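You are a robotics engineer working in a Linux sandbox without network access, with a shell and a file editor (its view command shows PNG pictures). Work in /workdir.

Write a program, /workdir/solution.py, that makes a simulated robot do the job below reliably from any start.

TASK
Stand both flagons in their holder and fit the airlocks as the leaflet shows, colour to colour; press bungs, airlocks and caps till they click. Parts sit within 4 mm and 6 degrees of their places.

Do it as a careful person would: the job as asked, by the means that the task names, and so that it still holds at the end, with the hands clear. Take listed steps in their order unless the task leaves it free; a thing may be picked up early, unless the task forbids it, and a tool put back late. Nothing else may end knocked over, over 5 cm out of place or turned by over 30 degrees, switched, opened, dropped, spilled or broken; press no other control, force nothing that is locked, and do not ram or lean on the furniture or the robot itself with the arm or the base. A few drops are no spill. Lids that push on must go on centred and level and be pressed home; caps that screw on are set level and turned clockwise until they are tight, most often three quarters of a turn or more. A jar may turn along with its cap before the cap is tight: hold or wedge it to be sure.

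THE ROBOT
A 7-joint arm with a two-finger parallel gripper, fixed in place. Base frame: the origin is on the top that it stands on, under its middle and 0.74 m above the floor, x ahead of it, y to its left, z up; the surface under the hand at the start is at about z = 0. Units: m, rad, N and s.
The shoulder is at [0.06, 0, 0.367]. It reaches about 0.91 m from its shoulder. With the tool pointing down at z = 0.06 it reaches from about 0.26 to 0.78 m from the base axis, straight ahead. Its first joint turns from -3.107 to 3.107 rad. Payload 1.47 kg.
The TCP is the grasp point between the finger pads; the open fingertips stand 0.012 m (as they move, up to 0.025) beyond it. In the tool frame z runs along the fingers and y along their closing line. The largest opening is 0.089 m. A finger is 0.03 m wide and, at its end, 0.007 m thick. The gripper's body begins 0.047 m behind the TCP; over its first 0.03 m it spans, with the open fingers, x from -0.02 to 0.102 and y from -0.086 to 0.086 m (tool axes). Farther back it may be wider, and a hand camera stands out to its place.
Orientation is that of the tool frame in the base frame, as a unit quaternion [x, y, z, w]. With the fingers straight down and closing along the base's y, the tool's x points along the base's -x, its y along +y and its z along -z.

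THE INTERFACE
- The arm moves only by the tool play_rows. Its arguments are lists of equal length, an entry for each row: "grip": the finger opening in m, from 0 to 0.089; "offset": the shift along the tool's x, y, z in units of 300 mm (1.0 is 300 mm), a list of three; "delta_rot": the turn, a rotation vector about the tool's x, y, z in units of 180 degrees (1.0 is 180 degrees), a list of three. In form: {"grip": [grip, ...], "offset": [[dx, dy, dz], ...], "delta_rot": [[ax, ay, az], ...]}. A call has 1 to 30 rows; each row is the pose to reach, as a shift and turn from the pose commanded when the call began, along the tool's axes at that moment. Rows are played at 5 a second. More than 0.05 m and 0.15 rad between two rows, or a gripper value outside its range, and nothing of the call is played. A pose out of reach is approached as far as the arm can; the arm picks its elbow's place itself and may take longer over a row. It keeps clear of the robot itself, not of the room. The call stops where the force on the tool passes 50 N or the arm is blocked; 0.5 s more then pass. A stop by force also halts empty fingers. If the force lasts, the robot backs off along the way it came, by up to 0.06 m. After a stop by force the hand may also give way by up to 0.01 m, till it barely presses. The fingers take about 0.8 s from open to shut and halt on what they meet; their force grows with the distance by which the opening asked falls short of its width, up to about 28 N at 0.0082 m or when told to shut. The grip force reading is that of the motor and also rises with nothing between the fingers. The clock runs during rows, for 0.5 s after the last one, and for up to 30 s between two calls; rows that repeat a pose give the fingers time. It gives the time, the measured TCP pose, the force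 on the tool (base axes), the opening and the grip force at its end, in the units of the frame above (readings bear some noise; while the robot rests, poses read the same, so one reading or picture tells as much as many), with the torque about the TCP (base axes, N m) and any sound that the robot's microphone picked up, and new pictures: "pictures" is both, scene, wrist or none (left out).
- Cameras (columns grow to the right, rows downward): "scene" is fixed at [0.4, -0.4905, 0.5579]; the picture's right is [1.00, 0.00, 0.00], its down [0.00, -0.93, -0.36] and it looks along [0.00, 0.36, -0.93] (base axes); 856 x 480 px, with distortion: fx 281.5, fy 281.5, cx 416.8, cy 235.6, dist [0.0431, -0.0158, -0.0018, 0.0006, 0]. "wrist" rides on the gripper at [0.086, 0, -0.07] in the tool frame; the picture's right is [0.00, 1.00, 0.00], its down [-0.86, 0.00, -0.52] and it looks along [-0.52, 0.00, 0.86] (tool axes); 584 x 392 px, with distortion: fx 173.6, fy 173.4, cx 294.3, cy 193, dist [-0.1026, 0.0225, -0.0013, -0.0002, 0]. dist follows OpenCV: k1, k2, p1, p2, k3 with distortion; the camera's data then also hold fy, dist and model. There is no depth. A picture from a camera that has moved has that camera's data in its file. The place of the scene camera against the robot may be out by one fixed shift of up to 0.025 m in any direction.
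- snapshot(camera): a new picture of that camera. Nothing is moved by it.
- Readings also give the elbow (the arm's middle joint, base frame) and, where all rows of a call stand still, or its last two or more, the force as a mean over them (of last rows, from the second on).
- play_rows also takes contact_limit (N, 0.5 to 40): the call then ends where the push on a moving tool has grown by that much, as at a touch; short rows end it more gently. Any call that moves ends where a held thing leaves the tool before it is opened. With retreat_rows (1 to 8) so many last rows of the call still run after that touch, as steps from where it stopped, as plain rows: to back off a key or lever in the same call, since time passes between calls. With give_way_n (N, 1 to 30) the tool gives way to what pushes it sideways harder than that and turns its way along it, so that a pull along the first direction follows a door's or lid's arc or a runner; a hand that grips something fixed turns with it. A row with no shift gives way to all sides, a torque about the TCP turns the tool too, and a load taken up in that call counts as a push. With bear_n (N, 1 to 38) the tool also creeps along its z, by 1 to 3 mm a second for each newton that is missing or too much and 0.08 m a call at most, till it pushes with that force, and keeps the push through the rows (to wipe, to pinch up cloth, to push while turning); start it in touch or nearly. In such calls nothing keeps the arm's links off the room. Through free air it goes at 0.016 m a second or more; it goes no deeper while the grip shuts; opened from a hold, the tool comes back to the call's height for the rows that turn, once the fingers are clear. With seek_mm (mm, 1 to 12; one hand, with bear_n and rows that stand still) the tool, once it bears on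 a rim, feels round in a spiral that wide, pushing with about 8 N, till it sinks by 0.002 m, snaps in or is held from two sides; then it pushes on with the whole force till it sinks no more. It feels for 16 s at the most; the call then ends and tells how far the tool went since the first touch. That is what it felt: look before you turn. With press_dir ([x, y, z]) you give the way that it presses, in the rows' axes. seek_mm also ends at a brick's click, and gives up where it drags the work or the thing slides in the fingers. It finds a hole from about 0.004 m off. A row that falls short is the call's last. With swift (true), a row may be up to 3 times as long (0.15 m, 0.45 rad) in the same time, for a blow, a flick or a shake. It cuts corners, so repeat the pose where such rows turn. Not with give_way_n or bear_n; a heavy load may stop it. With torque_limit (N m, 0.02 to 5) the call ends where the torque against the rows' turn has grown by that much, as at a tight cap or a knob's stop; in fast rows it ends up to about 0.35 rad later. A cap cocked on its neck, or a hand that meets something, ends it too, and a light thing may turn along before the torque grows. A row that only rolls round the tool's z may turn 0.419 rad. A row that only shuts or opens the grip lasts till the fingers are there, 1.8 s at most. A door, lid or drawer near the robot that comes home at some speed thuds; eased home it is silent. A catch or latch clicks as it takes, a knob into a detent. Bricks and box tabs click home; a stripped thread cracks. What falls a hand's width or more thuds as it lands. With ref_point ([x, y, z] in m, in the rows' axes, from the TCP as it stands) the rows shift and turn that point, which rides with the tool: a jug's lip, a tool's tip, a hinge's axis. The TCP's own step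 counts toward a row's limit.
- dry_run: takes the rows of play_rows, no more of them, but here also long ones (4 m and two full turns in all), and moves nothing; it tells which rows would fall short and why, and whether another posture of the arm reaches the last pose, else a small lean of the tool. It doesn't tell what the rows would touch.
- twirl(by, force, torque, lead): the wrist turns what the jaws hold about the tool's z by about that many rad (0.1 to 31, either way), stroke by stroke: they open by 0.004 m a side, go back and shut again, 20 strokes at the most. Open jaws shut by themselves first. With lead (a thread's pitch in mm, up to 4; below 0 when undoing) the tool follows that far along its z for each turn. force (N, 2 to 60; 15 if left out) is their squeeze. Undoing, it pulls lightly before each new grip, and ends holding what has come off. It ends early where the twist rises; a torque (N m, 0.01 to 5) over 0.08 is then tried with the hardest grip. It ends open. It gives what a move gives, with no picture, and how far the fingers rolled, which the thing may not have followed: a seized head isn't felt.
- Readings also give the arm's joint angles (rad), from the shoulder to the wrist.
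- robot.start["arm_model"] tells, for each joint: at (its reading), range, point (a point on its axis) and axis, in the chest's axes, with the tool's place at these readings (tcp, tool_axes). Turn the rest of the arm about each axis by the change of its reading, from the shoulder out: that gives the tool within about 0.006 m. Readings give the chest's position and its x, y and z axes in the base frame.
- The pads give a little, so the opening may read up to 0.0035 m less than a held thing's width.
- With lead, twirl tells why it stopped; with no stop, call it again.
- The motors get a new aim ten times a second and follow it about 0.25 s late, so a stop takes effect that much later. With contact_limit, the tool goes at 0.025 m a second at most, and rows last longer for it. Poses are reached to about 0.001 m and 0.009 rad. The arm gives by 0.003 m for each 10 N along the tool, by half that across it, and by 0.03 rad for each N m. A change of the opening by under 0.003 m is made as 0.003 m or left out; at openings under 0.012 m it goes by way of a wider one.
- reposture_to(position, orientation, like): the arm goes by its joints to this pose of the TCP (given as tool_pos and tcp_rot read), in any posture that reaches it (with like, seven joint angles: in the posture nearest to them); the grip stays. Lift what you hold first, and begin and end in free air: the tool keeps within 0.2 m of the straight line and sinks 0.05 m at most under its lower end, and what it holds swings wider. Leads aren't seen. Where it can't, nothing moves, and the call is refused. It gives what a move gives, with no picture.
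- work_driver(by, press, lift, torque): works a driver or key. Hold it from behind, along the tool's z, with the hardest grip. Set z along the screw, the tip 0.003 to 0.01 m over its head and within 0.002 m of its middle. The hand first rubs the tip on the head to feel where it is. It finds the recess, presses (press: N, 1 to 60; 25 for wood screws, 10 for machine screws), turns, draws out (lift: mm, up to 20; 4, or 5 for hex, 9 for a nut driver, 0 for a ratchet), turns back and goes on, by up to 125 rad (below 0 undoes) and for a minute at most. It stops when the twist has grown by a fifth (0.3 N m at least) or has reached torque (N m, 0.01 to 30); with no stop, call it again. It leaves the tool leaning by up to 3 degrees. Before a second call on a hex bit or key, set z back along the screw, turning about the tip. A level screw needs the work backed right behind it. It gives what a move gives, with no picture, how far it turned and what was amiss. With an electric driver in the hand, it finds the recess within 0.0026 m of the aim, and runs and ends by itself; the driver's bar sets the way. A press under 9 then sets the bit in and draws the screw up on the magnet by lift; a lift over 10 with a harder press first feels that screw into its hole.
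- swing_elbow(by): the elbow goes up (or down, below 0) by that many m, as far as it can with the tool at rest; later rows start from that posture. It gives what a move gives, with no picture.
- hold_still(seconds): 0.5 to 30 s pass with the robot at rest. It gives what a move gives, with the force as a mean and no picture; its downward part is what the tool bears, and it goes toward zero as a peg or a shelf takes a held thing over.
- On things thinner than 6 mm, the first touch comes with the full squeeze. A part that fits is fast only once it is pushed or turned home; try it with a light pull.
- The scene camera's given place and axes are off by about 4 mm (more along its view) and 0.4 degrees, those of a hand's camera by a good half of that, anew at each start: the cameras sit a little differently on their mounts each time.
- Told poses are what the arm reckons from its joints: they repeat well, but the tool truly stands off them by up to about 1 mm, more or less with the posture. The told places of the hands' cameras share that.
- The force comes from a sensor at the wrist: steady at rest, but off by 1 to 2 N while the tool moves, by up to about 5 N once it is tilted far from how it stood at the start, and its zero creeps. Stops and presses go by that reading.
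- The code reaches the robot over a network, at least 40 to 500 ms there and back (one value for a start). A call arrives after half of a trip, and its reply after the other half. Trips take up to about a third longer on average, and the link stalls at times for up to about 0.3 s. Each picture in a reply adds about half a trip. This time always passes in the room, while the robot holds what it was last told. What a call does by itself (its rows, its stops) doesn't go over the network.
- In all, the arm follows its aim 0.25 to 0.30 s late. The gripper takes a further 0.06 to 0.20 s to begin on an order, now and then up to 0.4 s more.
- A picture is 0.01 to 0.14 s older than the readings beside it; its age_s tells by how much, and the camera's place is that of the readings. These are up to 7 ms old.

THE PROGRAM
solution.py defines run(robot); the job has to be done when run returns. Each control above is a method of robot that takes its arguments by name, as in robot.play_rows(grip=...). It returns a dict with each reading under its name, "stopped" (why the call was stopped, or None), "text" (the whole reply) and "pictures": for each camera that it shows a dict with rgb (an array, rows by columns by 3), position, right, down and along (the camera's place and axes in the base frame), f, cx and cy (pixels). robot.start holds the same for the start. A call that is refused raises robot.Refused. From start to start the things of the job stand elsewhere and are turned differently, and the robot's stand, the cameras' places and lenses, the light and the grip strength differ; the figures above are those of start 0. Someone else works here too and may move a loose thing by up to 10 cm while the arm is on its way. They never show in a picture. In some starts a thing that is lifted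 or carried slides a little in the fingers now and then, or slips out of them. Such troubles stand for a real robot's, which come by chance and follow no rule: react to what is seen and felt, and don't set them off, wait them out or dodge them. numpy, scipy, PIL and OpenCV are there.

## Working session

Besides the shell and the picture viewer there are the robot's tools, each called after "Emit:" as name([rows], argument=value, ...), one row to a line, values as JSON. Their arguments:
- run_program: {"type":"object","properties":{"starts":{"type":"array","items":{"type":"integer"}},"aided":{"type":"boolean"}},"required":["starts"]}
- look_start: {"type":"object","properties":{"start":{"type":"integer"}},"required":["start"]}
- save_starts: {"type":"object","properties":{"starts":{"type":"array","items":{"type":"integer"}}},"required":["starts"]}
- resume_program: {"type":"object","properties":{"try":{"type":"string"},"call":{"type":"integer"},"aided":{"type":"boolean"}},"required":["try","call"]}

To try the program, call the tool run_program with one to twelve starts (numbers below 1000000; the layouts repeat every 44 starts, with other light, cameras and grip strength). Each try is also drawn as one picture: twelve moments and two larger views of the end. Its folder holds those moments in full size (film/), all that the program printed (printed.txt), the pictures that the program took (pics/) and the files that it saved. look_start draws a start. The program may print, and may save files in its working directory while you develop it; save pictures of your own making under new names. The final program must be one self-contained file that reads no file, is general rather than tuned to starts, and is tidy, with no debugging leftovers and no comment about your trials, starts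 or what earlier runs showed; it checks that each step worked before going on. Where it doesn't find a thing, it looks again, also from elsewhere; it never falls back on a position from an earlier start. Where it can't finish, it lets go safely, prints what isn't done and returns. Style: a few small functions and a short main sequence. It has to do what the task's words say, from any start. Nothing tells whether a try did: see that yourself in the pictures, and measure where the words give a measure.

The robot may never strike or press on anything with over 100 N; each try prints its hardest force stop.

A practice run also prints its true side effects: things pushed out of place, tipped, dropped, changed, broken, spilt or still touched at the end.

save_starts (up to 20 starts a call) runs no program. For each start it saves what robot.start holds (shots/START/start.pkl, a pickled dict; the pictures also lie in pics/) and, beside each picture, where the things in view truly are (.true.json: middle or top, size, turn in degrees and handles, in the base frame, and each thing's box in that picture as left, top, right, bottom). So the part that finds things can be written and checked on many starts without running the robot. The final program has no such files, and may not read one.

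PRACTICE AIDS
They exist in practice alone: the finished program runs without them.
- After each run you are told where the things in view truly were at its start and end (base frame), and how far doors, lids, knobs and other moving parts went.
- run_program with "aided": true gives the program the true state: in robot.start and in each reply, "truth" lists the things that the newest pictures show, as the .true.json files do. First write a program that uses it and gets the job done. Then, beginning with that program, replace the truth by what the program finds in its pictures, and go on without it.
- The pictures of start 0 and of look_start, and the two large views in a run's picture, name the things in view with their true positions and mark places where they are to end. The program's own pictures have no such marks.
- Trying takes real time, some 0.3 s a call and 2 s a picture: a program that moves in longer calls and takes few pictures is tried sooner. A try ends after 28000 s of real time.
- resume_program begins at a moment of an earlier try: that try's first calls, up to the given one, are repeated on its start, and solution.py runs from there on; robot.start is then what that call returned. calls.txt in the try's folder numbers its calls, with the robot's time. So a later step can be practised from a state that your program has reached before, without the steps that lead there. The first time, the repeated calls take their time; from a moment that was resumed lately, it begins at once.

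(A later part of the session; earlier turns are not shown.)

View /workdir/v/a.jpg

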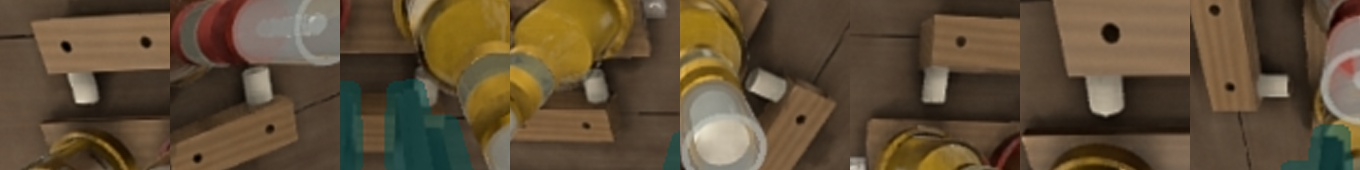

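```bash
cd /workdir && cat build.sh && wc -l src/*.py
```

```text
#!/bin/sh
cd /workdir; cat src/[a-z]_*.py > prog.py
if [ "$1" = final ]; then cp prog.py solution.py; elif [ -n "$1" ]; then cat prog.py src/$1.py src/dev.py > solution.py; else cat prog.py src/dev.py > solution.py; fi
python3 -c "import solution"
   180 src/a_shapes.py
   193 src/b_vision.py
   111 src/c_fit.py
   106 src/d_arm.py
    67 src/dev.py
   160 src/e_cell.py
    45 src/exp1.py
    18 src/exp2.py
    13 src/exp3.py
     2 src/exp4.py
    17 src/exp9.py
   225 src/f_find.py
   312 src/g_hand.py
    89 src/z_main.py
  1538 total
```

```bash
cd /workdir && cat src/a_shapes.py src/b_vision.py src/c_fit.py
```

```text
"""Stand two flagons in their holder, then fit each with its bung, airlock, bell and cap."""
from contextlib import suppress
from copy import copy
from dataclasses import dataclass, replace
from functools import cache
from itertools import pairwise, product

import cv2
import numpy as np
from scipy.ndimage import distance_transform_edt, gaussian_filter1d
from scipy.optimize import least_squares
from scipy.sparse.csgraph import dijkstra
from scipy.spatial import KDTree
from scipy.spatial.transform import Rotation

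MM = 0.001
UP = np.array([0.0, 0.0, 1.0])
COLOURS = ("yellow", "red")

# Every part is round. A band is: from height, to height, outer radius at those two, inner radius (mm), material.
BANDS = {
    "ring": [(0, 18.5, 45, 45, 37.5, "tint")],
    "tower": [(0, 110, 44, 44, 0, "clear"), (110, 215, 30, 30, 0, "clear")],
    "flagon": [(0, 85, 36, 36, 33, "clear"), (85, 105, 36, 19.5, 15.5, "clear"), (4, 78, 31.5, 31.5, 0, "brew"),
               (110, 120, 20.1, 20.1, 15.5, "tint"), (120, 135, 19.5, 19.5, 15.5, "glass")],
    "bung": [(0, 14, 13.2, 13.2, 5, "tint"), (14, 27, 18.6, 18.6, 5, "tint"), (1, 26, 5, 5, 0, "dark")],
    "airlock": [(0, 20, 4.5, 4.5, 0, "white"), (20, 31, 7, 7, 0, "tinge"), (31, 36, 17, 17, 0, "tinge"),
                (36, 74, 17, 17, 14, "white")],
    "bell": [(0, 28, 11, 11, 9, "white"), (28, 30.2, 11, 11, 0, "white")],
    "cap": [(0, 8, 20.6, 20.6, 17.5, "tint"), (8, 11, 20.6, 20.6, 0, "tint")],
}
BANDS["neck"] = BANDS["flagon"][3:]
# A point on each part's axis that shows one material from every side: its height (mm) and that material.
HEART = {"ring": (16, "tint"), "flagon": (45, "brew"), "bung": (20, "tint"), "airlock": (55, "white"),
         "bell": (16, "white"), "cap": (6, "tint"), "tower": (100, "clear"), "neck": (115, "tint")}
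BOARD, RING_SPACING = 0.012, 0.124


class Trouble(Exception):
    """A step did not work."""


# ---------------------------------------------------------------- geometry

def unit(vectors):
    return vectors / (np.linalg.norm(vectors, axis=-1, keepdims=True) + 1e-12)


def turn(vectors):
    return Rotation.from_rotvec(vectors).as_matrix()


def heading(angles):
    return np.stack([np.cos(angles), np.sin(angles), np.zeros_like(angles)], -1)


def around(count):
    return heading(np.arange(count) * 2 * np.pi / count)


def swing(source, target):
    """The smallest turn that takes one direction onto another."""
    normal = np.cross(source, target)
    angle = np.arctan2(np.linalg.norm(normal, axis=-1), np.sum(source * target, -1))
    return turn(unit(normal) * angle[..., None])


def basis(axis, toward=(0.8, 0.5, 0.33)):
    """Rows: two directions across the axis, the first on the given side, and the axis."""
    side = unit(np.cross(axis, toward))
    return np.stack([np.cross(side, axis), side, axis], -2)


def joined(pairs):
    return [np.concatenate(items) for items in zip(*pairs)]


def combinations(*choices):
    return [np.array(values) for values in zip(*product(*choices))]


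def outside(excess):
    """Signed distance from a shape, given by how far a point exceeds each of its bounds."""
    return np.linalg.norm(np.maximum(excess, 0), axis=-1) + np.minimum(excess.max(-1), 0)


def band_distances(bands, points):
    low, high, below, above, bore = np.array([band[:5] for band in bands]).T * MM
    radius, height = np.hypot(points[..., :1], points[..., 1:2]), points[..., 2:]
    wall = below + (above - below) * np.clip((height - low) / (high - low), 0, 1)
    return outside(np.stack([np.maximum(radius - wall, np.where(bore > 0, bore - radius, -1)),
                             np.maximum(low - height, height - high)], -1))


def opaque(kind):
    return [band for band in BANDS[kind] if band[5] != "clear"]


@dataclass(eq=False)
class Part:
    kind: str
    colour: str
    foot: np.ndarray = None
    axis: np.ndarray = None

    def __str__(self):
        return f"{self.colour} {self.kind}"

    def at(self, height):
        return self.foot + self.axis * height

    length = property(lambda self: max(band[1] for band in BANDS[self.kind]) * MM)
    heart = property(lambda self: self.at(HEART[self.kind][0] * MM))
    top = property(lambda self: self.at(self.length))
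    stands = property(lambda self: bool(self.axis[2] > 0.8))
    lies = property(lambda self: bool(abs(self.axis[2]) <= 0.8))

    def reversed(self):
        return replace(self, foot=self.top, axis=-self.axis)

    def distance(self, points):
        return band_distances(BANDS[self.kind], (points - self.foot) @ basis(self.axis).T).min(-1)

    def hoops(self):
        """Points round both ends of each band."""
        return [self.foot + np.vstack([around(16) * below + UP * low, around(16) * above + UP * high])
                @ basis(self.axis) * MM for low, high, below, above, *_ in BANDS[self.kind]]

    def moved(self, position, rotation):
        return replace(self, foot=position + rotation @ self.foot, axis=rotation @ self.axis)


@dataclass(eq=False)
class Box:
    centre: np.ndarray
    rotation: np.ndarray
    half: tuple

    def distance(self, points):
        return outside(abs((points - self.centre) @ self.rotation) - self.half)


@dataclass(eq=False)
class Post:
    place: np.ndarray
    radius: float

    def distance(self, points):
        return np.linalg.norm(points[..., :2] - self.place, axis=-1) - self.radius


class Clutter:
    """Low things of unknown shape, which cover these spots of the table."""

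    def __init__(self, spots):
        self.tree = KDTree(spots[:, :2])

    def distance(self, points):
        return outside(np.stack([self.tree.query(points[..., :2])[0] - 0.004, points[..., 2] - 0.018], -1))


def fingertip(gap):
    """How far the fingertips stand beyond the TCP at this opening."""
    return np.sqrt(0.055 ** 2 - (gap / 2 - 0.009) ** 2) - 0.030


def lattice(low, high, step):
    lines = [np.linspace(a, b, int(np.ceil(abs(b - a) / step)) + 1) for a, b in zip(low, high)]
    return np.stack(np.meshgrid(*lines), -1).reshape(-1, 3)


def finger_blocks(gap):
    """Points of the tips, pads and links of both fingers, in the tool frame."""
    tip, face = fingertip(gap), gap / 2
    blocks = [lattice((-0.015, face, tip - 0.018), (0.015, face + 0.008, tip), 0.01),
              lattice((-0.015, face, tip - 0.042), (0.015, face + 0.016, tip - 0.018), 0.016),
              lattice((-0.018, face, -0.06), (0.018, face + 0.04, tip - 0.045), 0.02)]
    return [block * (1, side, 1) for block in blocks for side in (1, -1)]


# ---------------------------------------------------------------- seeing

def ramp(values, start, end):
    return np.clip((values - start) / (end - start), 0, 1)


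def hues(rgb):
    """Redness, yellowness and brightness, as logarithms."""
    red, green, blue = np.moveaxis(np.log(cv2.GaussianBlur(rgb.astype(np.float32), (0, 0), 0.5) + 4), -1, 0)
    return np.stack([red - green, green - blue, (red + green + blue) / 3], -1)


def table_hue(picture):
    values = hues(picture["rgb"]).reshape(-1, 3)
    return np.median(values[((values > (0.05, 0.08, 3.3)) & (values < (0.35, 0.35, 5.2))).all(1)], 0)


class View:
    """A picture, its camera, and a map for each material, judged against the colour of the table."""

    def __init__(self, picture, table, mount):
        self.picture, self.mount = picture, mount
        self.rgb = picture["rgb"].astype(np.float32)
        self.shown = np.pad(np.ones(np.subtract(self.rgb.shape[:2], 8), np.uint8), 4)
        redness, yellowness, light = np.moveaxis(hues(picture["rgb"]) - table, -1, 0)
        warmth, not_green = redness - yellowness, ramp(redness, -0.35, -0.2)
        red, yellow = ramp(warmth, 0.18, 0.34), ramp(warmth, -0.18, -0.36) * not_green
        pale = ramp(redness - 0.08 * ramp(light, 0, 1), -0.05, -0.11)
        glass = pale * ramp(light, -0.6, -0.3) * ramp(warmth, -0.36, -0.18)
        brown = ramp(redness, 0.07, 0.15) * (1 - red) * (1 - yellow)
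        self.maps = dict(red=red, yellow=yellow, glass=glass, brown=brown, white=glass * ramp(light, -0.2, 0.2),
                         bright=glass * ramp(light, 0.25, 0.5), light=light,
                         dark=ramp(light - cv2.blur(cv2.dilate(light, np.ones((9, 9))), (5, 5)), -0.2, -0.6),
                         wood=ramp(yellowness, 0.05, 0.12) * (1 - yellow),
                         reddish=ramp(warmth, 0.07, 0.22), yellowish=ramp(warmth, -0.1, -0.25) * not_green)

    def camera(self):
        """The camera's place and axes, corrected for how it sits on its mount."""
        axes = np.column_stack([self.picture[name] for name in ("right", "down", "along")])
        return self.picture["position"] + axes @ self.mount[:3], axes @ turn(self.mount[3:])

    def pixels(self, points):
        (eye, axes), lens = self.camera(), self.picture
        x, y, z = np.moveaxis((points - eye) @ axes, -1, 0)
        z = np.maximum(z, 0.4 * np.hypot(x, y) + 1e-6)
        x, y = x / z, y / z
        (k1, k2, p1, p2, k3), r = lens["dist"], x * x + y * y
        gain = 1 + r * (k1 + r * (k2 + r * k3))
        return np.stack([lens["cx"] + lens["f"] * (x * gain + 2 * p1 * x * y + p2 * (r + 2 * x * x)),
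                         lens["cy"] + lens["fy"] * (y * gain + 2 * p2 * x * y + p1 * (r + 2 * y * y))], -1)

    def without(self, blocks):
        """The same view with whatever these blocks of points cover left out."""
        view = copy(self)
        view.shown = self.shown.copy()
        for block in blocks:
            hull = cv2.convexHull(self.pixels(block).round().astype(np.int32))
            cv2.fillConvexPoly(view.shown, hull, 0)
            cv2.polylines(view.shown, [hull], True, 0, 5)
        return view

    def read(self, material, points):
        """How much the material shows at these points, and whether they are in sight."""
        height, width = self.shown.shape
        u, v = np.moveaxis(np.clip(self.pixels(points) + 0.5, 0, (width - 1, height - 1)).astype(int), -1, 0)
        return self.maps[material][v, u], self.shown[v, u]


def shade(material, colour):
    shades = {"tint": ("yellow", "red"), "tinge": ("yellowish", "reddish"), "brew": ("yellow", "brown")}
    return shades[material][COLOURS.index(colour)] if material in shades else material


def agreement(views, probes):
    """Score from 0 to 1 for each guess. probes(view) yields: material, if it should show, points, their weight."""
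    total = count = 0
    for view in views:
        eye, rows = view.camera()[0], []
        for material, wanted, points, weight in probes(view):
            value, seen = view.read(material, points)
            seen = seen * (weight / np.linalg.norm(points[:, 0] - eye, axis=-1))[:, None]
            rows.append(((seen * (value if wanted else 1 - value)).mean(1), seen.mean(1)))
        total, count = total + np.array(rows)[:, 0], count + np.array(rows)[:, 1]
    return np.exp(np.log((total + 0.05) / (count + 0.2)).mean(0))


def showing(views, material, points):
    return agreement(views, lambda view: [(material, True, points[:, None], 1)])


def best_pose(views, probes, spots, angles):
    """Score, spot and turn with which the probes (material, if it should show, points) fit the pictures best."""
    best = 0, None, None
    for rotation in turn(np.outer(angles, UP)) if len(spots) else ():
        scores = agreement(views, lambda view: [(material, wanted, spots[:, None] + points @ rotation.T, 1)
                                                for material, wanted, points in probes])
        if scores.max() > best[0]:
            best = scores.max(), spots[scores.argmax()], rotation
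    return best


@cache
def stencil(kind, samples=24):
    """For each material: points seen on it and just beside it, from every ten degrees off the axis."""
    bands = opaque(kind)
    length, radius = max(band[1] for band in bands), max(band[2] for band in bands)
    half = np.hypot(length / 2, radius) + 8
    line, step = np.linspace(-half, half, 56, retstep=True)
    grid = np.stack(np.meshgrid(line, line, -line, indexing="ij"), -1)
    groups = {(band[5], wanted): (np.zeros((19, samples, 3)), np.zeros(19))
              for band in bands for wanted in (True, False) if wanted or band[5] not in ("dark", "glass")}
    for index, angle in enumerate(np.radians(np.arange(0, 181, 10))):
        cube = (grid @ turn([0, -angle, 0]) + UP * length / 2) * MM
        inside = band_distances(bands, cube) <= 0
        gap, nearest = distance_transform_edt(~inside.any((2, 3)), step, return_indices=True)
        depth = inside.any(3).argmax(2)[tuple(nearest)]
        rows, columns = np.indices(depth.shape)
        names = np.array([band[5] for band in bands])[inside[rows, columns, depth].argmax(2)][tuple(nearest)]
        for (material, wanted), (points, weight) in groups.items():
            region = (names == material) & ((gap == 0) if wanted else (gap > 2) & (gap < 4 + 1.5 * step))
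            found = cube[rows, columns, depth][region]
            if len(found) > 3:
                points[index], weight[index] = found[np.linspace(0, len(found) - 1, samples).astype(int)], 1
    return groups


def match(views, part, feet, axes, every=1):
    """How well each of these poses of the part agrees with the colours in the pictures."""
    def probes(view):
        toward = unit(view.camera()[0] - feet - axes * HEART[part.kind][0] * MM)
        index = np.round(np.degrees(np.arccos(np.clip((toward * axes).sum(1), -1, 1))) / 10).astype(int)
        frames = basis(axes, toward)
        for (material, wanted), (points, weight) in stencil(part.kind).items():
            yield (shade(material, part.colour), wanted, feet[:, None] + points[index, every // 2::every] @ frames,
                   weight[index])
    return agreement(views, probes)


def likeness(views, part):
    return match(views, part, part.foot[None], part.axis[None])[0]


def steepest(views, part):
    return max(views, key=lambda view: unit(view.camera()[0] - part.top) @ part.axis)


def lightness(view, part, height, radii):
    """Lightness on these circles round the part's axis, in a row for each spoke."""
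    return view.read("light", part.at(height) + around(24)[:, None] @ basis(part.axis) * np.reshape(radii, (-1, 1)))[0]


def hollowness(views, part):
    """How much a rim stands out round a darker middle at the top of a bell or cap. Middling if the top isn't seen."""
    view, radius = steepest(views, part), BANDS[part.kind][0][2] * MM
    if unit(view.camera()[0] - part.top) @ part.axis < 0.3:
        return 0.15
    rim = lightness(view, part, part.length, np.linspace(radius - 0.003, radius, 7)).max(1)
    return np.percentile(rim, 25) - lightness(view, part, part.length, radius / 2).mean()


def resting(kind, axis):
    """Height of the part's foot over whatever it rests on."""
    sine = np.sqrt(np.maximum(1 - axis[..., 2] ** 2, 0))
    return np.max([radius * sine - height * axis[..., 2] for low, high, below, above, *_ in BANDS[kind]
                   for height, radius in ((low, below), (high, above))], 0) * MM


def candidates(views, part, spots, stances, count=5):
    """The best separate poses of the part, with its heart over these spots, in these stances (axis, floor)."""
    height, material = HEART[part.kind]
    radius, least = {"ring": (0.041, 0.5), "flagon": (0.03, 0.2), "bell": (0, 0.25)}.get(part.kind, (0, 0.5))
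    core = around(6 if radius else 1) * radius

    @cache
    def seeds(level):
        hearts = spots * (1, 1, 0) + UP * level
        score = agreement(views, lambda view: [(shade(material, part.colour), True, hearts[:, None] + core, 1)])
        return hearts[score > least]

    feet = [seeds(round(floor + resting(part.kind, axis) + axis[2] * height * MM, 3)) - axis * height * MM
            for axis, floor in stances]
    axes = np.repeat([axis for axis, _ in stances], [len(group) for group in feet], 0)
    feet, found = np.vstack(feet), []
    batches = np.array_split(np.arange(len(feet)), len(feet) // 5000 + 1)
    likely = np.argsort(-np.concatenate([match(views, part, feet[batch], axes[batch], 6) for batch in batches]))[:1000]
    feet, axes = feet[likely], axes[likely]
    scores = match(views, part, feet, axes)
    while len(found) < count and scores.max(initial=0) > 0.3:
        found.append(replace(part, foot=feet[scores.argmax()], axis=axes[scores.argmax()]))
        scores[(np.linalg.norm(feet + axes * height * MM - found[-1].heart, axis=1) < 0.025)] = 0
    return found


def outline(part, eye):
    """The part's edges that show from the eye: points counted from its foot, directions, the band on each side."""
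    bands, frame = opaque(part.kind), basis(part.axis, eye - part.foot)
    local, length = frame @ (eye - part.foot), max(band[1] for band in bands)
    walls = [band for band in bands if band[5] != "dark"]
    corners = [(band[2], height, band[5]) for band in walls for height in band[:2]]
    circles = {corner[:2] for corner in corners if corners.count(corner) == 1}
    circles |= {(band[4], height) for band in walls for height in band[:2] if band[4] and height in (0, length)}
    pieces = []
    for radius, height in sorted(circles):
        spokes = around(int(12 + 1.2 * radius))
        pieces.append(np.c_[(spokes * radius + UP * height) * MM, np.cross(UP, spokes)])
    for (low, high, radius, *_), side in product(walls, (1, -1)):
        if radius * MM < local[0]:
            spoke = heading(side * np.arccos(radius * MM / local[0]))
            pieces += [np.r_[(spoke * radius + UP * height) * MM, UP][None] for height in np.arange(low + 1, high, 2.5)]
    points, tangents = np.hsplit(np.vstack(pieces), 2)
    rays, depths = unit(points - local), np.arange(-70, 70, 1.5)[:, None] * MM
    free = band_distances(bands, points[:, None] + rays[:, None] * depths[:46]).min((1, 2)) > -0.3 * MM
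    points, tangents, rays = points[free], tangents[free], rays[free]
    beside = points[:, None] + unit(np.cross(rays, tangents))[:, None] * [[-MM], [MM]]
    hits = band_distances(bands, beside[:, :, None] + rays[:, None, None] * depths).reshape(len(rays), 2, -1) < 0.4 * MM
    return points @ frame, tangents @ frame, np.where(hits.any(2), hits.argmax(2) % len(bands), -1)


def nearest_edges(view, part, points, tangents, sides, reach):
    """For each point: the pixel of a fitting edge near it, the direction across that edge, and how clear it is."""
    pixels = view.pixels(points)
    along = unit(view.pixels(points + 0.1 * MM * tangents) - pixels)
    across, steps = along[:, ::-1] * (-1, 1), np.arange(-reach - 2, reach + 2.1, 0.25)
    lines = pixels[:, None] + across[:, None] * steps[:, None]

    def sample(image, shift=0.0):
        return cv2.remap(image, (lines + shift * along[:, None]).astype(np.float32), None, cv2.INTER_CUBIC)

    shown = np.clip([sample(view.maps[shade(band[5], part.colour)]) for band in opaque(part.kind)], 0, 1)
    shown = shown[np.where(sides < 0, sides[:, ::-1], sides), np.arange(len(points))[:, None]]
    shown = np.where(sides[..., None] < 0, 1 - shown, shown)
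    fitting = 0.15 + shown[:, 0, :-14] * shown[:, 1, 14:]
    colours = sample(view.rgb, -0.7) + sample(view.rgb) + sample(view.rgb, 0.7)
    slope = np.linalg.norm(gaussian_filter1d(colours, 2.5, axis=1, order=1), axis=2)
    before, here, after = slope[:, 6:-8], slope[:, 7:-7], slope[:, 8:-6]
    steps = steps[7:-7] + np.clip(0.125 * (before - after) / np.minimum(before - 2 * here + after, -1e-9), -0.2, 0.2)
    strength = ((here >= before) & (here > after)) * fitting * here ** 2 / (here ** 2 + 60)
    best = np.arange(len(points)), (strength * here ** 0.5 * np.exp(-(steps / reach) ** 2)).argmax(1)
    return pixels + across * steps[best][:, None], across, strength[best]


def align(views, parts, leeway, calibrate=False):
    """Shift and tilt the parts till their outlines lie on edges in the pictures; returns the share that does.

    leeway tells how far heart and axis may plausibly go along the base's axes."""
    firsts, mount = [replace(part) for part in parts], views[0].mount
    scale = np.r_[np.tile(leeway, len(parts)), [0.006] * 3 * calibrate, [0.01] * 3 * calibrate]
    changes = np.zeros(len(scale))

    def misfits(changes):
        steps = (changes * scale).reshape(-1, 2, 3)
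        if calibrate:
            mount[:] = steps[-1].ravel()
        for part, first, (shift, lean) in zip(parts, firsts, steps):
            part.axis = unit(first.axis + lean)
            part.foot = part.foot + first.heart + shift - part.heart
        return [((view.pixels(part.foot + points @ swing(axis, part.axis).T) - pixels) * across).sum(1)
                for view, part, axis, points, pixels, across, _ in marks]

    def costs(changes):
        return np.concatenate([changes] + [misfit / np.hypot(1, misfit * 2 / reach) * mark[-1] * 0.5
                                           for misfit, mark in zip(misfits(changes), marks)])

    for reach in (6, 4, 2.5, 1.5):
        marks = []
        for view, part in product(views, parts):
            points, tangents, sides = outline(part, view.camera()[0])
            seen = view.read("dark", part.foot + points)[1] > 0
            if seen.sum() > 10:
                marks.append((view, part, part.axis, points[seen], *nearest_edges(
                    view, part, part.foot + points[seen], tangents[seen], sides[seen], reach)))
        if not marks:
            return 0.0
        changes = least_squares(costs, changes, ftol=1e-3, max_nfev=10).x
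        left = misfits(changes)
    return np.mean(np.concatenate([(abs(misfit) < 0.7) * mark[-1] for misfit, mark in zip(left, marks)]))


def polish(views, part, leeway):
    """Try poses round the part's present one, and keep the one that fits the colours best."""
    noise = np.random.default_rng(0).normal(size=(5, 120, 2, 3)) * np.reshape(leeway, (2, 3))
    noise[:, 0] = 0
    for steps, size in zip(noise, (1, 0.7, 0.45, 0.25, 0.12)):
        axes = unit(part.axis + size * steps[:, 1])
        feet = part.heart + size * steps[:, 0] - axes * HEART[part.kind][0] * MM
        best = match(views, part, feet, axes).argmax()
        part.foot, part.axis = feet[best], axes[best]


FIXED = 1e-5
STANDING = (0.006, 0.006, FIXED, FIXED, FIXED, FIXED)
LYING = (0.006, 0.006, FIXED, 0.15, 0.15, FIXED)
FREE = (0.006, 0.006, 0.004, 0.15, 0.15, 0.15)
SURE = {"flagon": 0.08, "bung": 0.25, "airlock": 0.18, "bell": 0.32, "cap": 0.28}


def refine(views, part, leeway=None, roam=True):
    """Bring the part's pose into line with the pictures, and tell how well they show it there: over 1 is enough."""
    leeway = leeway or (STANDING if abs(part.axis[2]) > 0.9999 else FREE)
    if roam:
        polish(views, part, leeway)
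    return align(views, [part], leeway) * likeness(views, part) / SURE[part.kind]
```

```bash
cd /workdir && cat src/d_arm.py src/e_cell.py
```

```text
# ---------------------------------------------------------------- the arm

WIDE, EMPTY, REACH = 0.089, 0.008, 0.98
CAMERA, SIGHT = np.array([0.086, 0, -0.07]), unit(np.array([-0.36, 0, 0.93]))
HAND = np.vstack([lattice((-0.02, -0.05, -0.07), (0.035, 0.05, -0.052), 0.025),
                  lattice((-0.06, -0.05, -0.15), (0.04, 0.05, -0.08), 0.035),
                  lattice((0.05, -0.012, -0.12), (0.097, 0.012, -0.066), 0.025)])
# For each joint: about how far the hand goes for a turn of one radian, and the most that it turns in one move.
LEVERS, STRIDES = np.array([0.5, 0.5, 0.3, 0.4, 0.25, 0.25, 0.1]), np.array([0.7, 0.5, 0.6, 0.6, 0.7, 0.6, 1.4])


def tool_frames(pointing, closing):
    return np.stack([np.cross(closing, pointing), closing, pointing], -1)


def away(rotations):
    """The steepest way up that keeps a thing between the fingers."""
    closing = rotations[..., 1]
    return unit(UP - closing * closing[..., 2:])


class Arm:
    """The robot's calls, its last readings and its kinematics."""

    def __init__(self, robot):
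        self.robot, self.reply, self.opening, self.clicked = robot, robot.start, WIDE, False
        self.model = {name: np.array(value) for name, value in robot.start["arm_model"].items()}
        self.low, self.high = self.model["range"].T.copy()
        self.low[3] = 0.6

    position = property(lambda self: np.array(self.reply["tool_pos"]))
    rotation = property(lambda self: Rotation.from_quat(self.reply["tcp_rot"]).as_matrix())
    joints = property(lambda self: np.array(self.reply["joint angles"]))
    gap = property(lambda self: self.reply["finger_gap"])
    force = property(lambda self: np.array(self.reply["ft_force"]))

    def call(self, control, **arguments):
        self.reply = control(**arguments)
        self.clicked |= any("heard" in line and "snap" in line for line in self.reply["text"].splitlines())
        return self.reply["stopped"]

    def shift(self, way, step=0.02, rotation=np.eye(3), **options):
        """Move straight by this way, and turn by this rotation, both in base axes. Returns why it stopped."""
        offset, twist = way @ self.rotation, Rotation.from_matrix(rotation).as_rotvec() @ self.rotation
        rows = int(np.clip(np.ceil(max(np.linalg.norm(offset) / step, np.linalg.norm(twist) / 0.08)), 1, 30))
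        shares = np.arange(1, rows + 1)[:, None] / rows
        return self.call(self.robot.play_rows, grip=[self.opening] * rows, offset=(shares * offset / 0.3).tolist(),
                         delta_rot=(shares * twist / np.pi).tolist(), **options)

    def stay(self, rows=1, **options):
        still = [[0, 0, 0]] * rows
        return self.call(self.robot.play_rows, grip=[self.opening] * rows, offset=still, delta_rot=still, **options)

    def grip(self, opening):
        self.opening = float(np.clip(opening, 0, WIDE))
        self.stay(2)

    def reposture(self, joints):
        """Go to these joint angles, and tell if the robot was willing to."""
        position, rotation = (item[0] for item in self.forward(joints[None])[:2])
        try:
            stopped = self.call(self.robot.reposture_to, position=position.tolist(), like=joints.tolist(),
                                orientation=Rotation.from_matrix(rotation).as_quat().tolist())
        except self.robot.Refused:
            return False
        if stopped:
            raise Trouble(f"the arm was stopped on its way ({stopped})")
        return True

    def forward(self, joints):
        """For each set of joint angles: the tool's position and rotation, and each joint's place and axis."""
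        rotation = np.tile(np.eye(3), (len(joints), 1, 1))
        origin, places, axes = np.array(self.robot.start["chest position"]), [], []
        for angle, point, axis in zip((joints - self.model["at"]).T, self.model["point"], self.model["axis"]):
            places.append(origin + rotation @ point)
            axes.append(rotation @ axis)
            rotation = rotation @ turn(np.outer(angle, axis))
            origin = places[-1] - rotation @ point
        return (origin + rotation @ self.model["tcp"], rotation @ self.model["tool_axes"].T,
                np.stack(places, 1), np.stack(axes, 1))

    def inverse(self, positions, rotations, joints=None):
        """Joint angles for these poses, with the elbow up unless others are given to start from.

        Also returns how far the joints are from their limits, which is negative where a pose can't be taken."""
        if joints is None:
            wrists = positions - 0.2 * rotations[:, :, 2] - self.model["point"][0]
            joints = np.tile([0, 0.2, 0, 1.6, 0, 1.35, 0], (len(positions), 1))
            joints[:, 0] = np.arctan2(wrists[:, 1], wrists[:, 0])
            rest = self.forward(joints)[1].transpose(0, 2, 1) @ rotations
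            joints[:, 6] = np.arctan2(rest[:, 1, 0] - rest[:, 0, 1], rest[:, 0, 0] + rest[:, 1, 1])
        for _ in range(25):
            reached, turned, places, axes = self.forward(joints)
            twist = Rotation.from_matrix(rotations @ turned.transpose(0, 2, 1)).as_rotvec()
            miss = np.c_[positions - reached, 0.3 * twist]
            effect = np.concatenate([np.cross(axes, reached[:, None] - places), 0.3 * axes], 2)
            effect[:, 2] = 0
            damped = effect.transpose(0, 2, 1) @ effect + 1e-4 * np.eye(6)
            step = (effect @ np.linalg.solve(damped, miss[..., None]))[..., 0]
            joints = joints + step * np.minimum(1, 0.4 / (abs(step).max(1, keepdims=True) + 1e-9))
            joints[:, 6] = (joints[:, 6] + np.pi) % (2 * np.pi) - np.pi
            joints[:, :6] = np.clip(joints[:, :6], self.low[:6], self.high[:6])
        slack = np.minimum(joints - self.low, self.high - joints).min(1) - 0.1
        return joints, np.where(np.linalg.norm(miss, axis=1) < 0.001, slack, -1)


# ---------------------------------------------------------------- the workplace

STAND = [Box(np.array([-0.0075, 0.055, 0.08]), np.eye(3), (0.15, 0.18, 0.022)),
         Box(np.array([0.0, 0.0, 0.03]), np.eye(3), (0.13, 0.11, 0.03)), Post(np.array([-0.11, 0.18]), 0.033)]
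COLUMN = Box(np.array([0.06, 0.0, 0.25]), np.eye(3), (0.07, 0.07, 0.2))
# Height of each part's foot when it is home, and of the mouth that it has to enter. In the leaflet's order.
SEAT = {"flagon": BOARD, "bung": 0.133, "airlock": 0.140, "bell": 0.180, "cap": 0.206}
MOUTH = {"flagon": 0.031, "bung": 0.147, "airlock": 0.160, "bell": 0.214, "cap": 0.214}


class Cell:
    """What is known of the things on the table, and moves that keep clear of them."""

    def __init__(self, robot):
        self.arm, self.mount = Arm(robot), np.zeros(6)
        self.table = table_hue(robot.start["pictures"]["wrist"])
        self.parts = [Part(kind, colour) for kind in SEAT for colour in COLOURS]
        self.rings, self.furniture, self.done, self.leads = {}, {}, [], []
        self.centre = self.frame = self.target = self.held = None
        self.luck, self.setbacks = np.random.default_rng(0), 0

    def spots(self, along, back, step):
        """A grid on the table between bounds counted from the holder: towards the red ring, and towards the leaflet."""
        return self.centre + lattice(*np.c_[np.transpose([along, back]), (0, 0)], step) @ self.frame.T

    def others(self, part):
        return [other for other in self.parts if other is not part and other.foot is not None]

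    def things(self, part):
        """All that is in the way of the part."""
        return [*STAND, *self.furniture.values(), *self.rings.values(), *self.others(part)]

    def stack(self, colour):
        return [self.rings[colour]] + [part for part in self.done if part.colour == colour]

    def base(self, part):
        """What the part goes into, of what has been put together so far."""
        return [below for below in self.stack(part.colour) if below.kind not in ("bell", part.kind)][-1]

    def seat(self, part):
        """The part where it belongs."""
        return replace(part, foot=self.base(part).top * (1, 1, 0) + UP * SEAT[part.kind], axis=UP)

    def seated(self, part):
        return (part.foot is not None and part.axis[2] > 0.994
                and np.linalg.norm(part.foot - self.seat(part).foot) < 0.005)

    def look(self):
        arm = self.arm
        arm.stay(pictures="wrist")
        picture = dict(arm.reply["pictures"]["wrist"], position=arm.position + arm.rotation @ CAMERA)
        view = View(picture, self.table, self.mount)
        view.shown[int(view.picture["cy"]) + 100:] = 0
        return view.without([arm.position + block @ arm.rotation.T for block in finger_blocks(arm.gap)])

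    def clearance(self, joints, gaps, load=None, ignore=(), extra=(), skim=False):
        """For each posture: the least room left round the arm, the hand and a load given in the tool frame.

        With skim, the fingers and the load only have to stay above the table."""
        position, rotation, places, _ = self.arm.forward(joints)
        near = np.vstack([block for gap in gaps for block in finger_blocks(gap)] + (load.hoops() if load else []))
        flange, shares = position - 0.2 * rotation[:, :, 2], np.linspace(0, 1, 5)[:, None]
        links = [first[:, None] + shares * (second - first)[:, None]
                 for first, second in pairwise([flange, places[:, 6], places[:, 4], places[:, 3]])]
        points = np.concatenate([position[:, None] + np.vstack([near, HAND]) @ rotation.transpose(0, 2, 1), *links], 1)
        girth = np.tile(np.r_[np.zeros(len(near)), np.full(len(HAND), 0.012), np.full(15, 0.07)], (len(joints), 1))
        room = points[..., 2] - girth
        if skim:
            room[:, :len(near)] = np.sign(room[:, :len(near)] - 0.0005)
        for thing in [*self.things(None), *extra]:
            if thing not in ignore:
                close = np.linalg.norm(points - thing.heart, axis=2) < 0.15 + girth if isinstance(thing, Part) else ...
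                room[close] = np.minimum(room[close], thing.distance(points[close]) - girth[close])
        return np.minimum(room.min(1), (COLUMN.distance(points) - girth)[:, :-10].min(1))

    def rate(self, positions, rotations, gaps, heights=(0,), **options):
        """A cost for each pose and those at these heights over it, which grows near obstacles and the joints' limits.

        Returns the joint angles at the last height, and the costs."""
        arm, worst = self.arm, np.zeros(len(positions))
        for height in heights:
            joints, slack = arm.inverse(positions + away(rotations) * height, rotations)
            room, alive = np.zeros(len(joints)), (slack > 0) & np.isfinite(worst)
            if alive.any():
                room[alive] = self.clearance(joints[alive], gaps, skim=True, **options)
            cost = 12 * ramp(room, 0.025, 0) ** 3 + 4 * ramp(slack, 0.6, -0.1) ** 2
            worst = np.maximum(worst, np.where(room > 0.001, cost, np.inf))
        variety = 0.8 * self.setbacks * self.luck.random(len(worst))
        return joints, worst + 0.2 * abs(joints - arm.joints).max(1) + variety

    def waypoints(self, goal):
        """The present posture, the goal, and clear ones to pass through: over those two, or high with the hand down."""
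        arm, ends = self.arm, np.array([self.arm.joints, goal])
        end, rise, out = combinations((0, 1), (0.05, 0.12, 0.2, 0.3), (0, 0.08, -0.08))
        positions, rotations = arm.forward(ends[end])[:2]
        raised, slack = arm.inverse(positions + np.outer(rise, UP) + unit(positions * (1, 1, 0)) * out[:, None],
                                    rotations, ends[end])
        high = [(first, 0.2, 0, elbow, 0, np.pi - 0.2 - elbow, last)
                for first, elbow, last in product(np.linspace(*ends[:, 0], 3), (1.8, 1.3), ends[:, 6])]
        between = np.vstack([raised[slack > 0], high])
        return np.vstack([ends, between[self.clearance(between, [arm.gap], self.held) > 0.015]])

    def risk(self, first, second):
        """A cost for going straight between two postures, which grows near obstacles and where a flagon is tilted."""
        span = np.linalg.norm((second - first) * LEVERS)
        travelled = np.linspace(0, span, int(span / 0.012) + 3)
        line = first + np.outer(travelled / (span + 1e-9), second - first)
        room, ups = self.clearance(line, [self.arm.gap], self.held), self.arm.forward(line)[1][:, 2]
        if room.min() < min(0.004, room[0], room[-1]) - 0.002 or ups[:, 2].max() > max(0.1, *ups[[0, -1], 2]) + 0.05:
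            return np.inf
        wanted = np.minimum(np.minimum(room[0] + 0.2 * travelled, room[-1] + 0.2 * (span - travelled)), 0.03)
        spills = self.held and self.held.kind == "flagon"
        tilts = np.arccos(np.clip(ups @ self.held.axis, -1, 1)) if spills else np.zeros(2)
        excess = np.maximum([(wanted - room).max(), 0.03 - room[-1], tilts.max() - tilts[[0, -1]].max() - 0.15], 0)
        return excess @ (80, 10, 4)

    def route(self, goal):
        """Postures on the cheapest way from here to the goal, in short steps, or none if there is no way."""
        nodes, checked = self.waypoints(goal), set()
        costs = np.linalg.norm((nodes[:, None] - nodes) * LEVERS, axis=2) + 0.1
        while True:
            following, path = dijkstra(costs, indices=1, return_predecessors=True)[1], [0]
            while path[-1] not in (1, -9999):
                path.append(following[path[-1]])
            if path[-1] != 1:
                return []
            if checked >= set(pairwise(path)):
                break
            for first, second in set(pairwise(path)) - checked:
                costs[second, first] += self.risk(nodes[first], nodes[second])
                checked.add((first, second))
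        return [step for first, second in pairwise(nodes[path])
                for step in np.linspace(first, second, int(np.max(abs(second - first) / STRIDES)) + 2)[1:]]

    def travel(self, joints, cost):
        """Go to the cheapest of these postures that the arm can get to, and tell which one that is."""
        for index in np.argsort(cost)[:min(6, np.isfinite(cost).sum())]:
            if (way := self.route(joints[index])) and all(self.arm.reposture(step) for step in way):
                return index
        raise Trouble("there is no clear way for the arm")

    def look_at(self, target, distance, side, lean=0.0):
        """Take a picture of the target, from about this distance and side, and with about this lean of the hand."""
        sides, leans, stretches = combinations(around(16), (0, 0.3, -0.25, 0.6), (1, 1.3))
        across = np.cross(-UP, sides)
        rotations = tool_frames(np.tile(-UP, (len(sides), 1)), across) @ turn(np.outer(-leans, (0, 1, 0)))
        positions = target - rotations @ CAMERA - rotations @ SIGHT * distance * stretches[:, None]
        joints, cost = self.rate(positions, rotations, [self.arm.gap], load=self.held)
        self.travel(joints, cost + 2 * (1 - sides @ side) + (2 + 8 * lean) * abs(leans - lean) + 4 * (stretches - 1))
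        return self.look()

    def set_holder(self, yellow, red):
        self.rings = {"yellow": yellow, "red": red}
        self.centre, along = (yellow.foot + red.foot) / 2 * (1, 1, 0), unit(red.foot - yellow.foot)
        self.frame = np.column_stack([along, np.cross(UP, along), UP])
        self.furniture.update(board=Box(self.centre, self.frame, (0.122, 0.05, BOARD)),
                              wall=Box(self.centre + 0.94 * self.frame[:, 1], self.frame, (2, 0.5, 2)),
                              leaflet=leaflet_box(self.centre + 0.19 * self.frame[:, 1], self.frame, 0.9))
```

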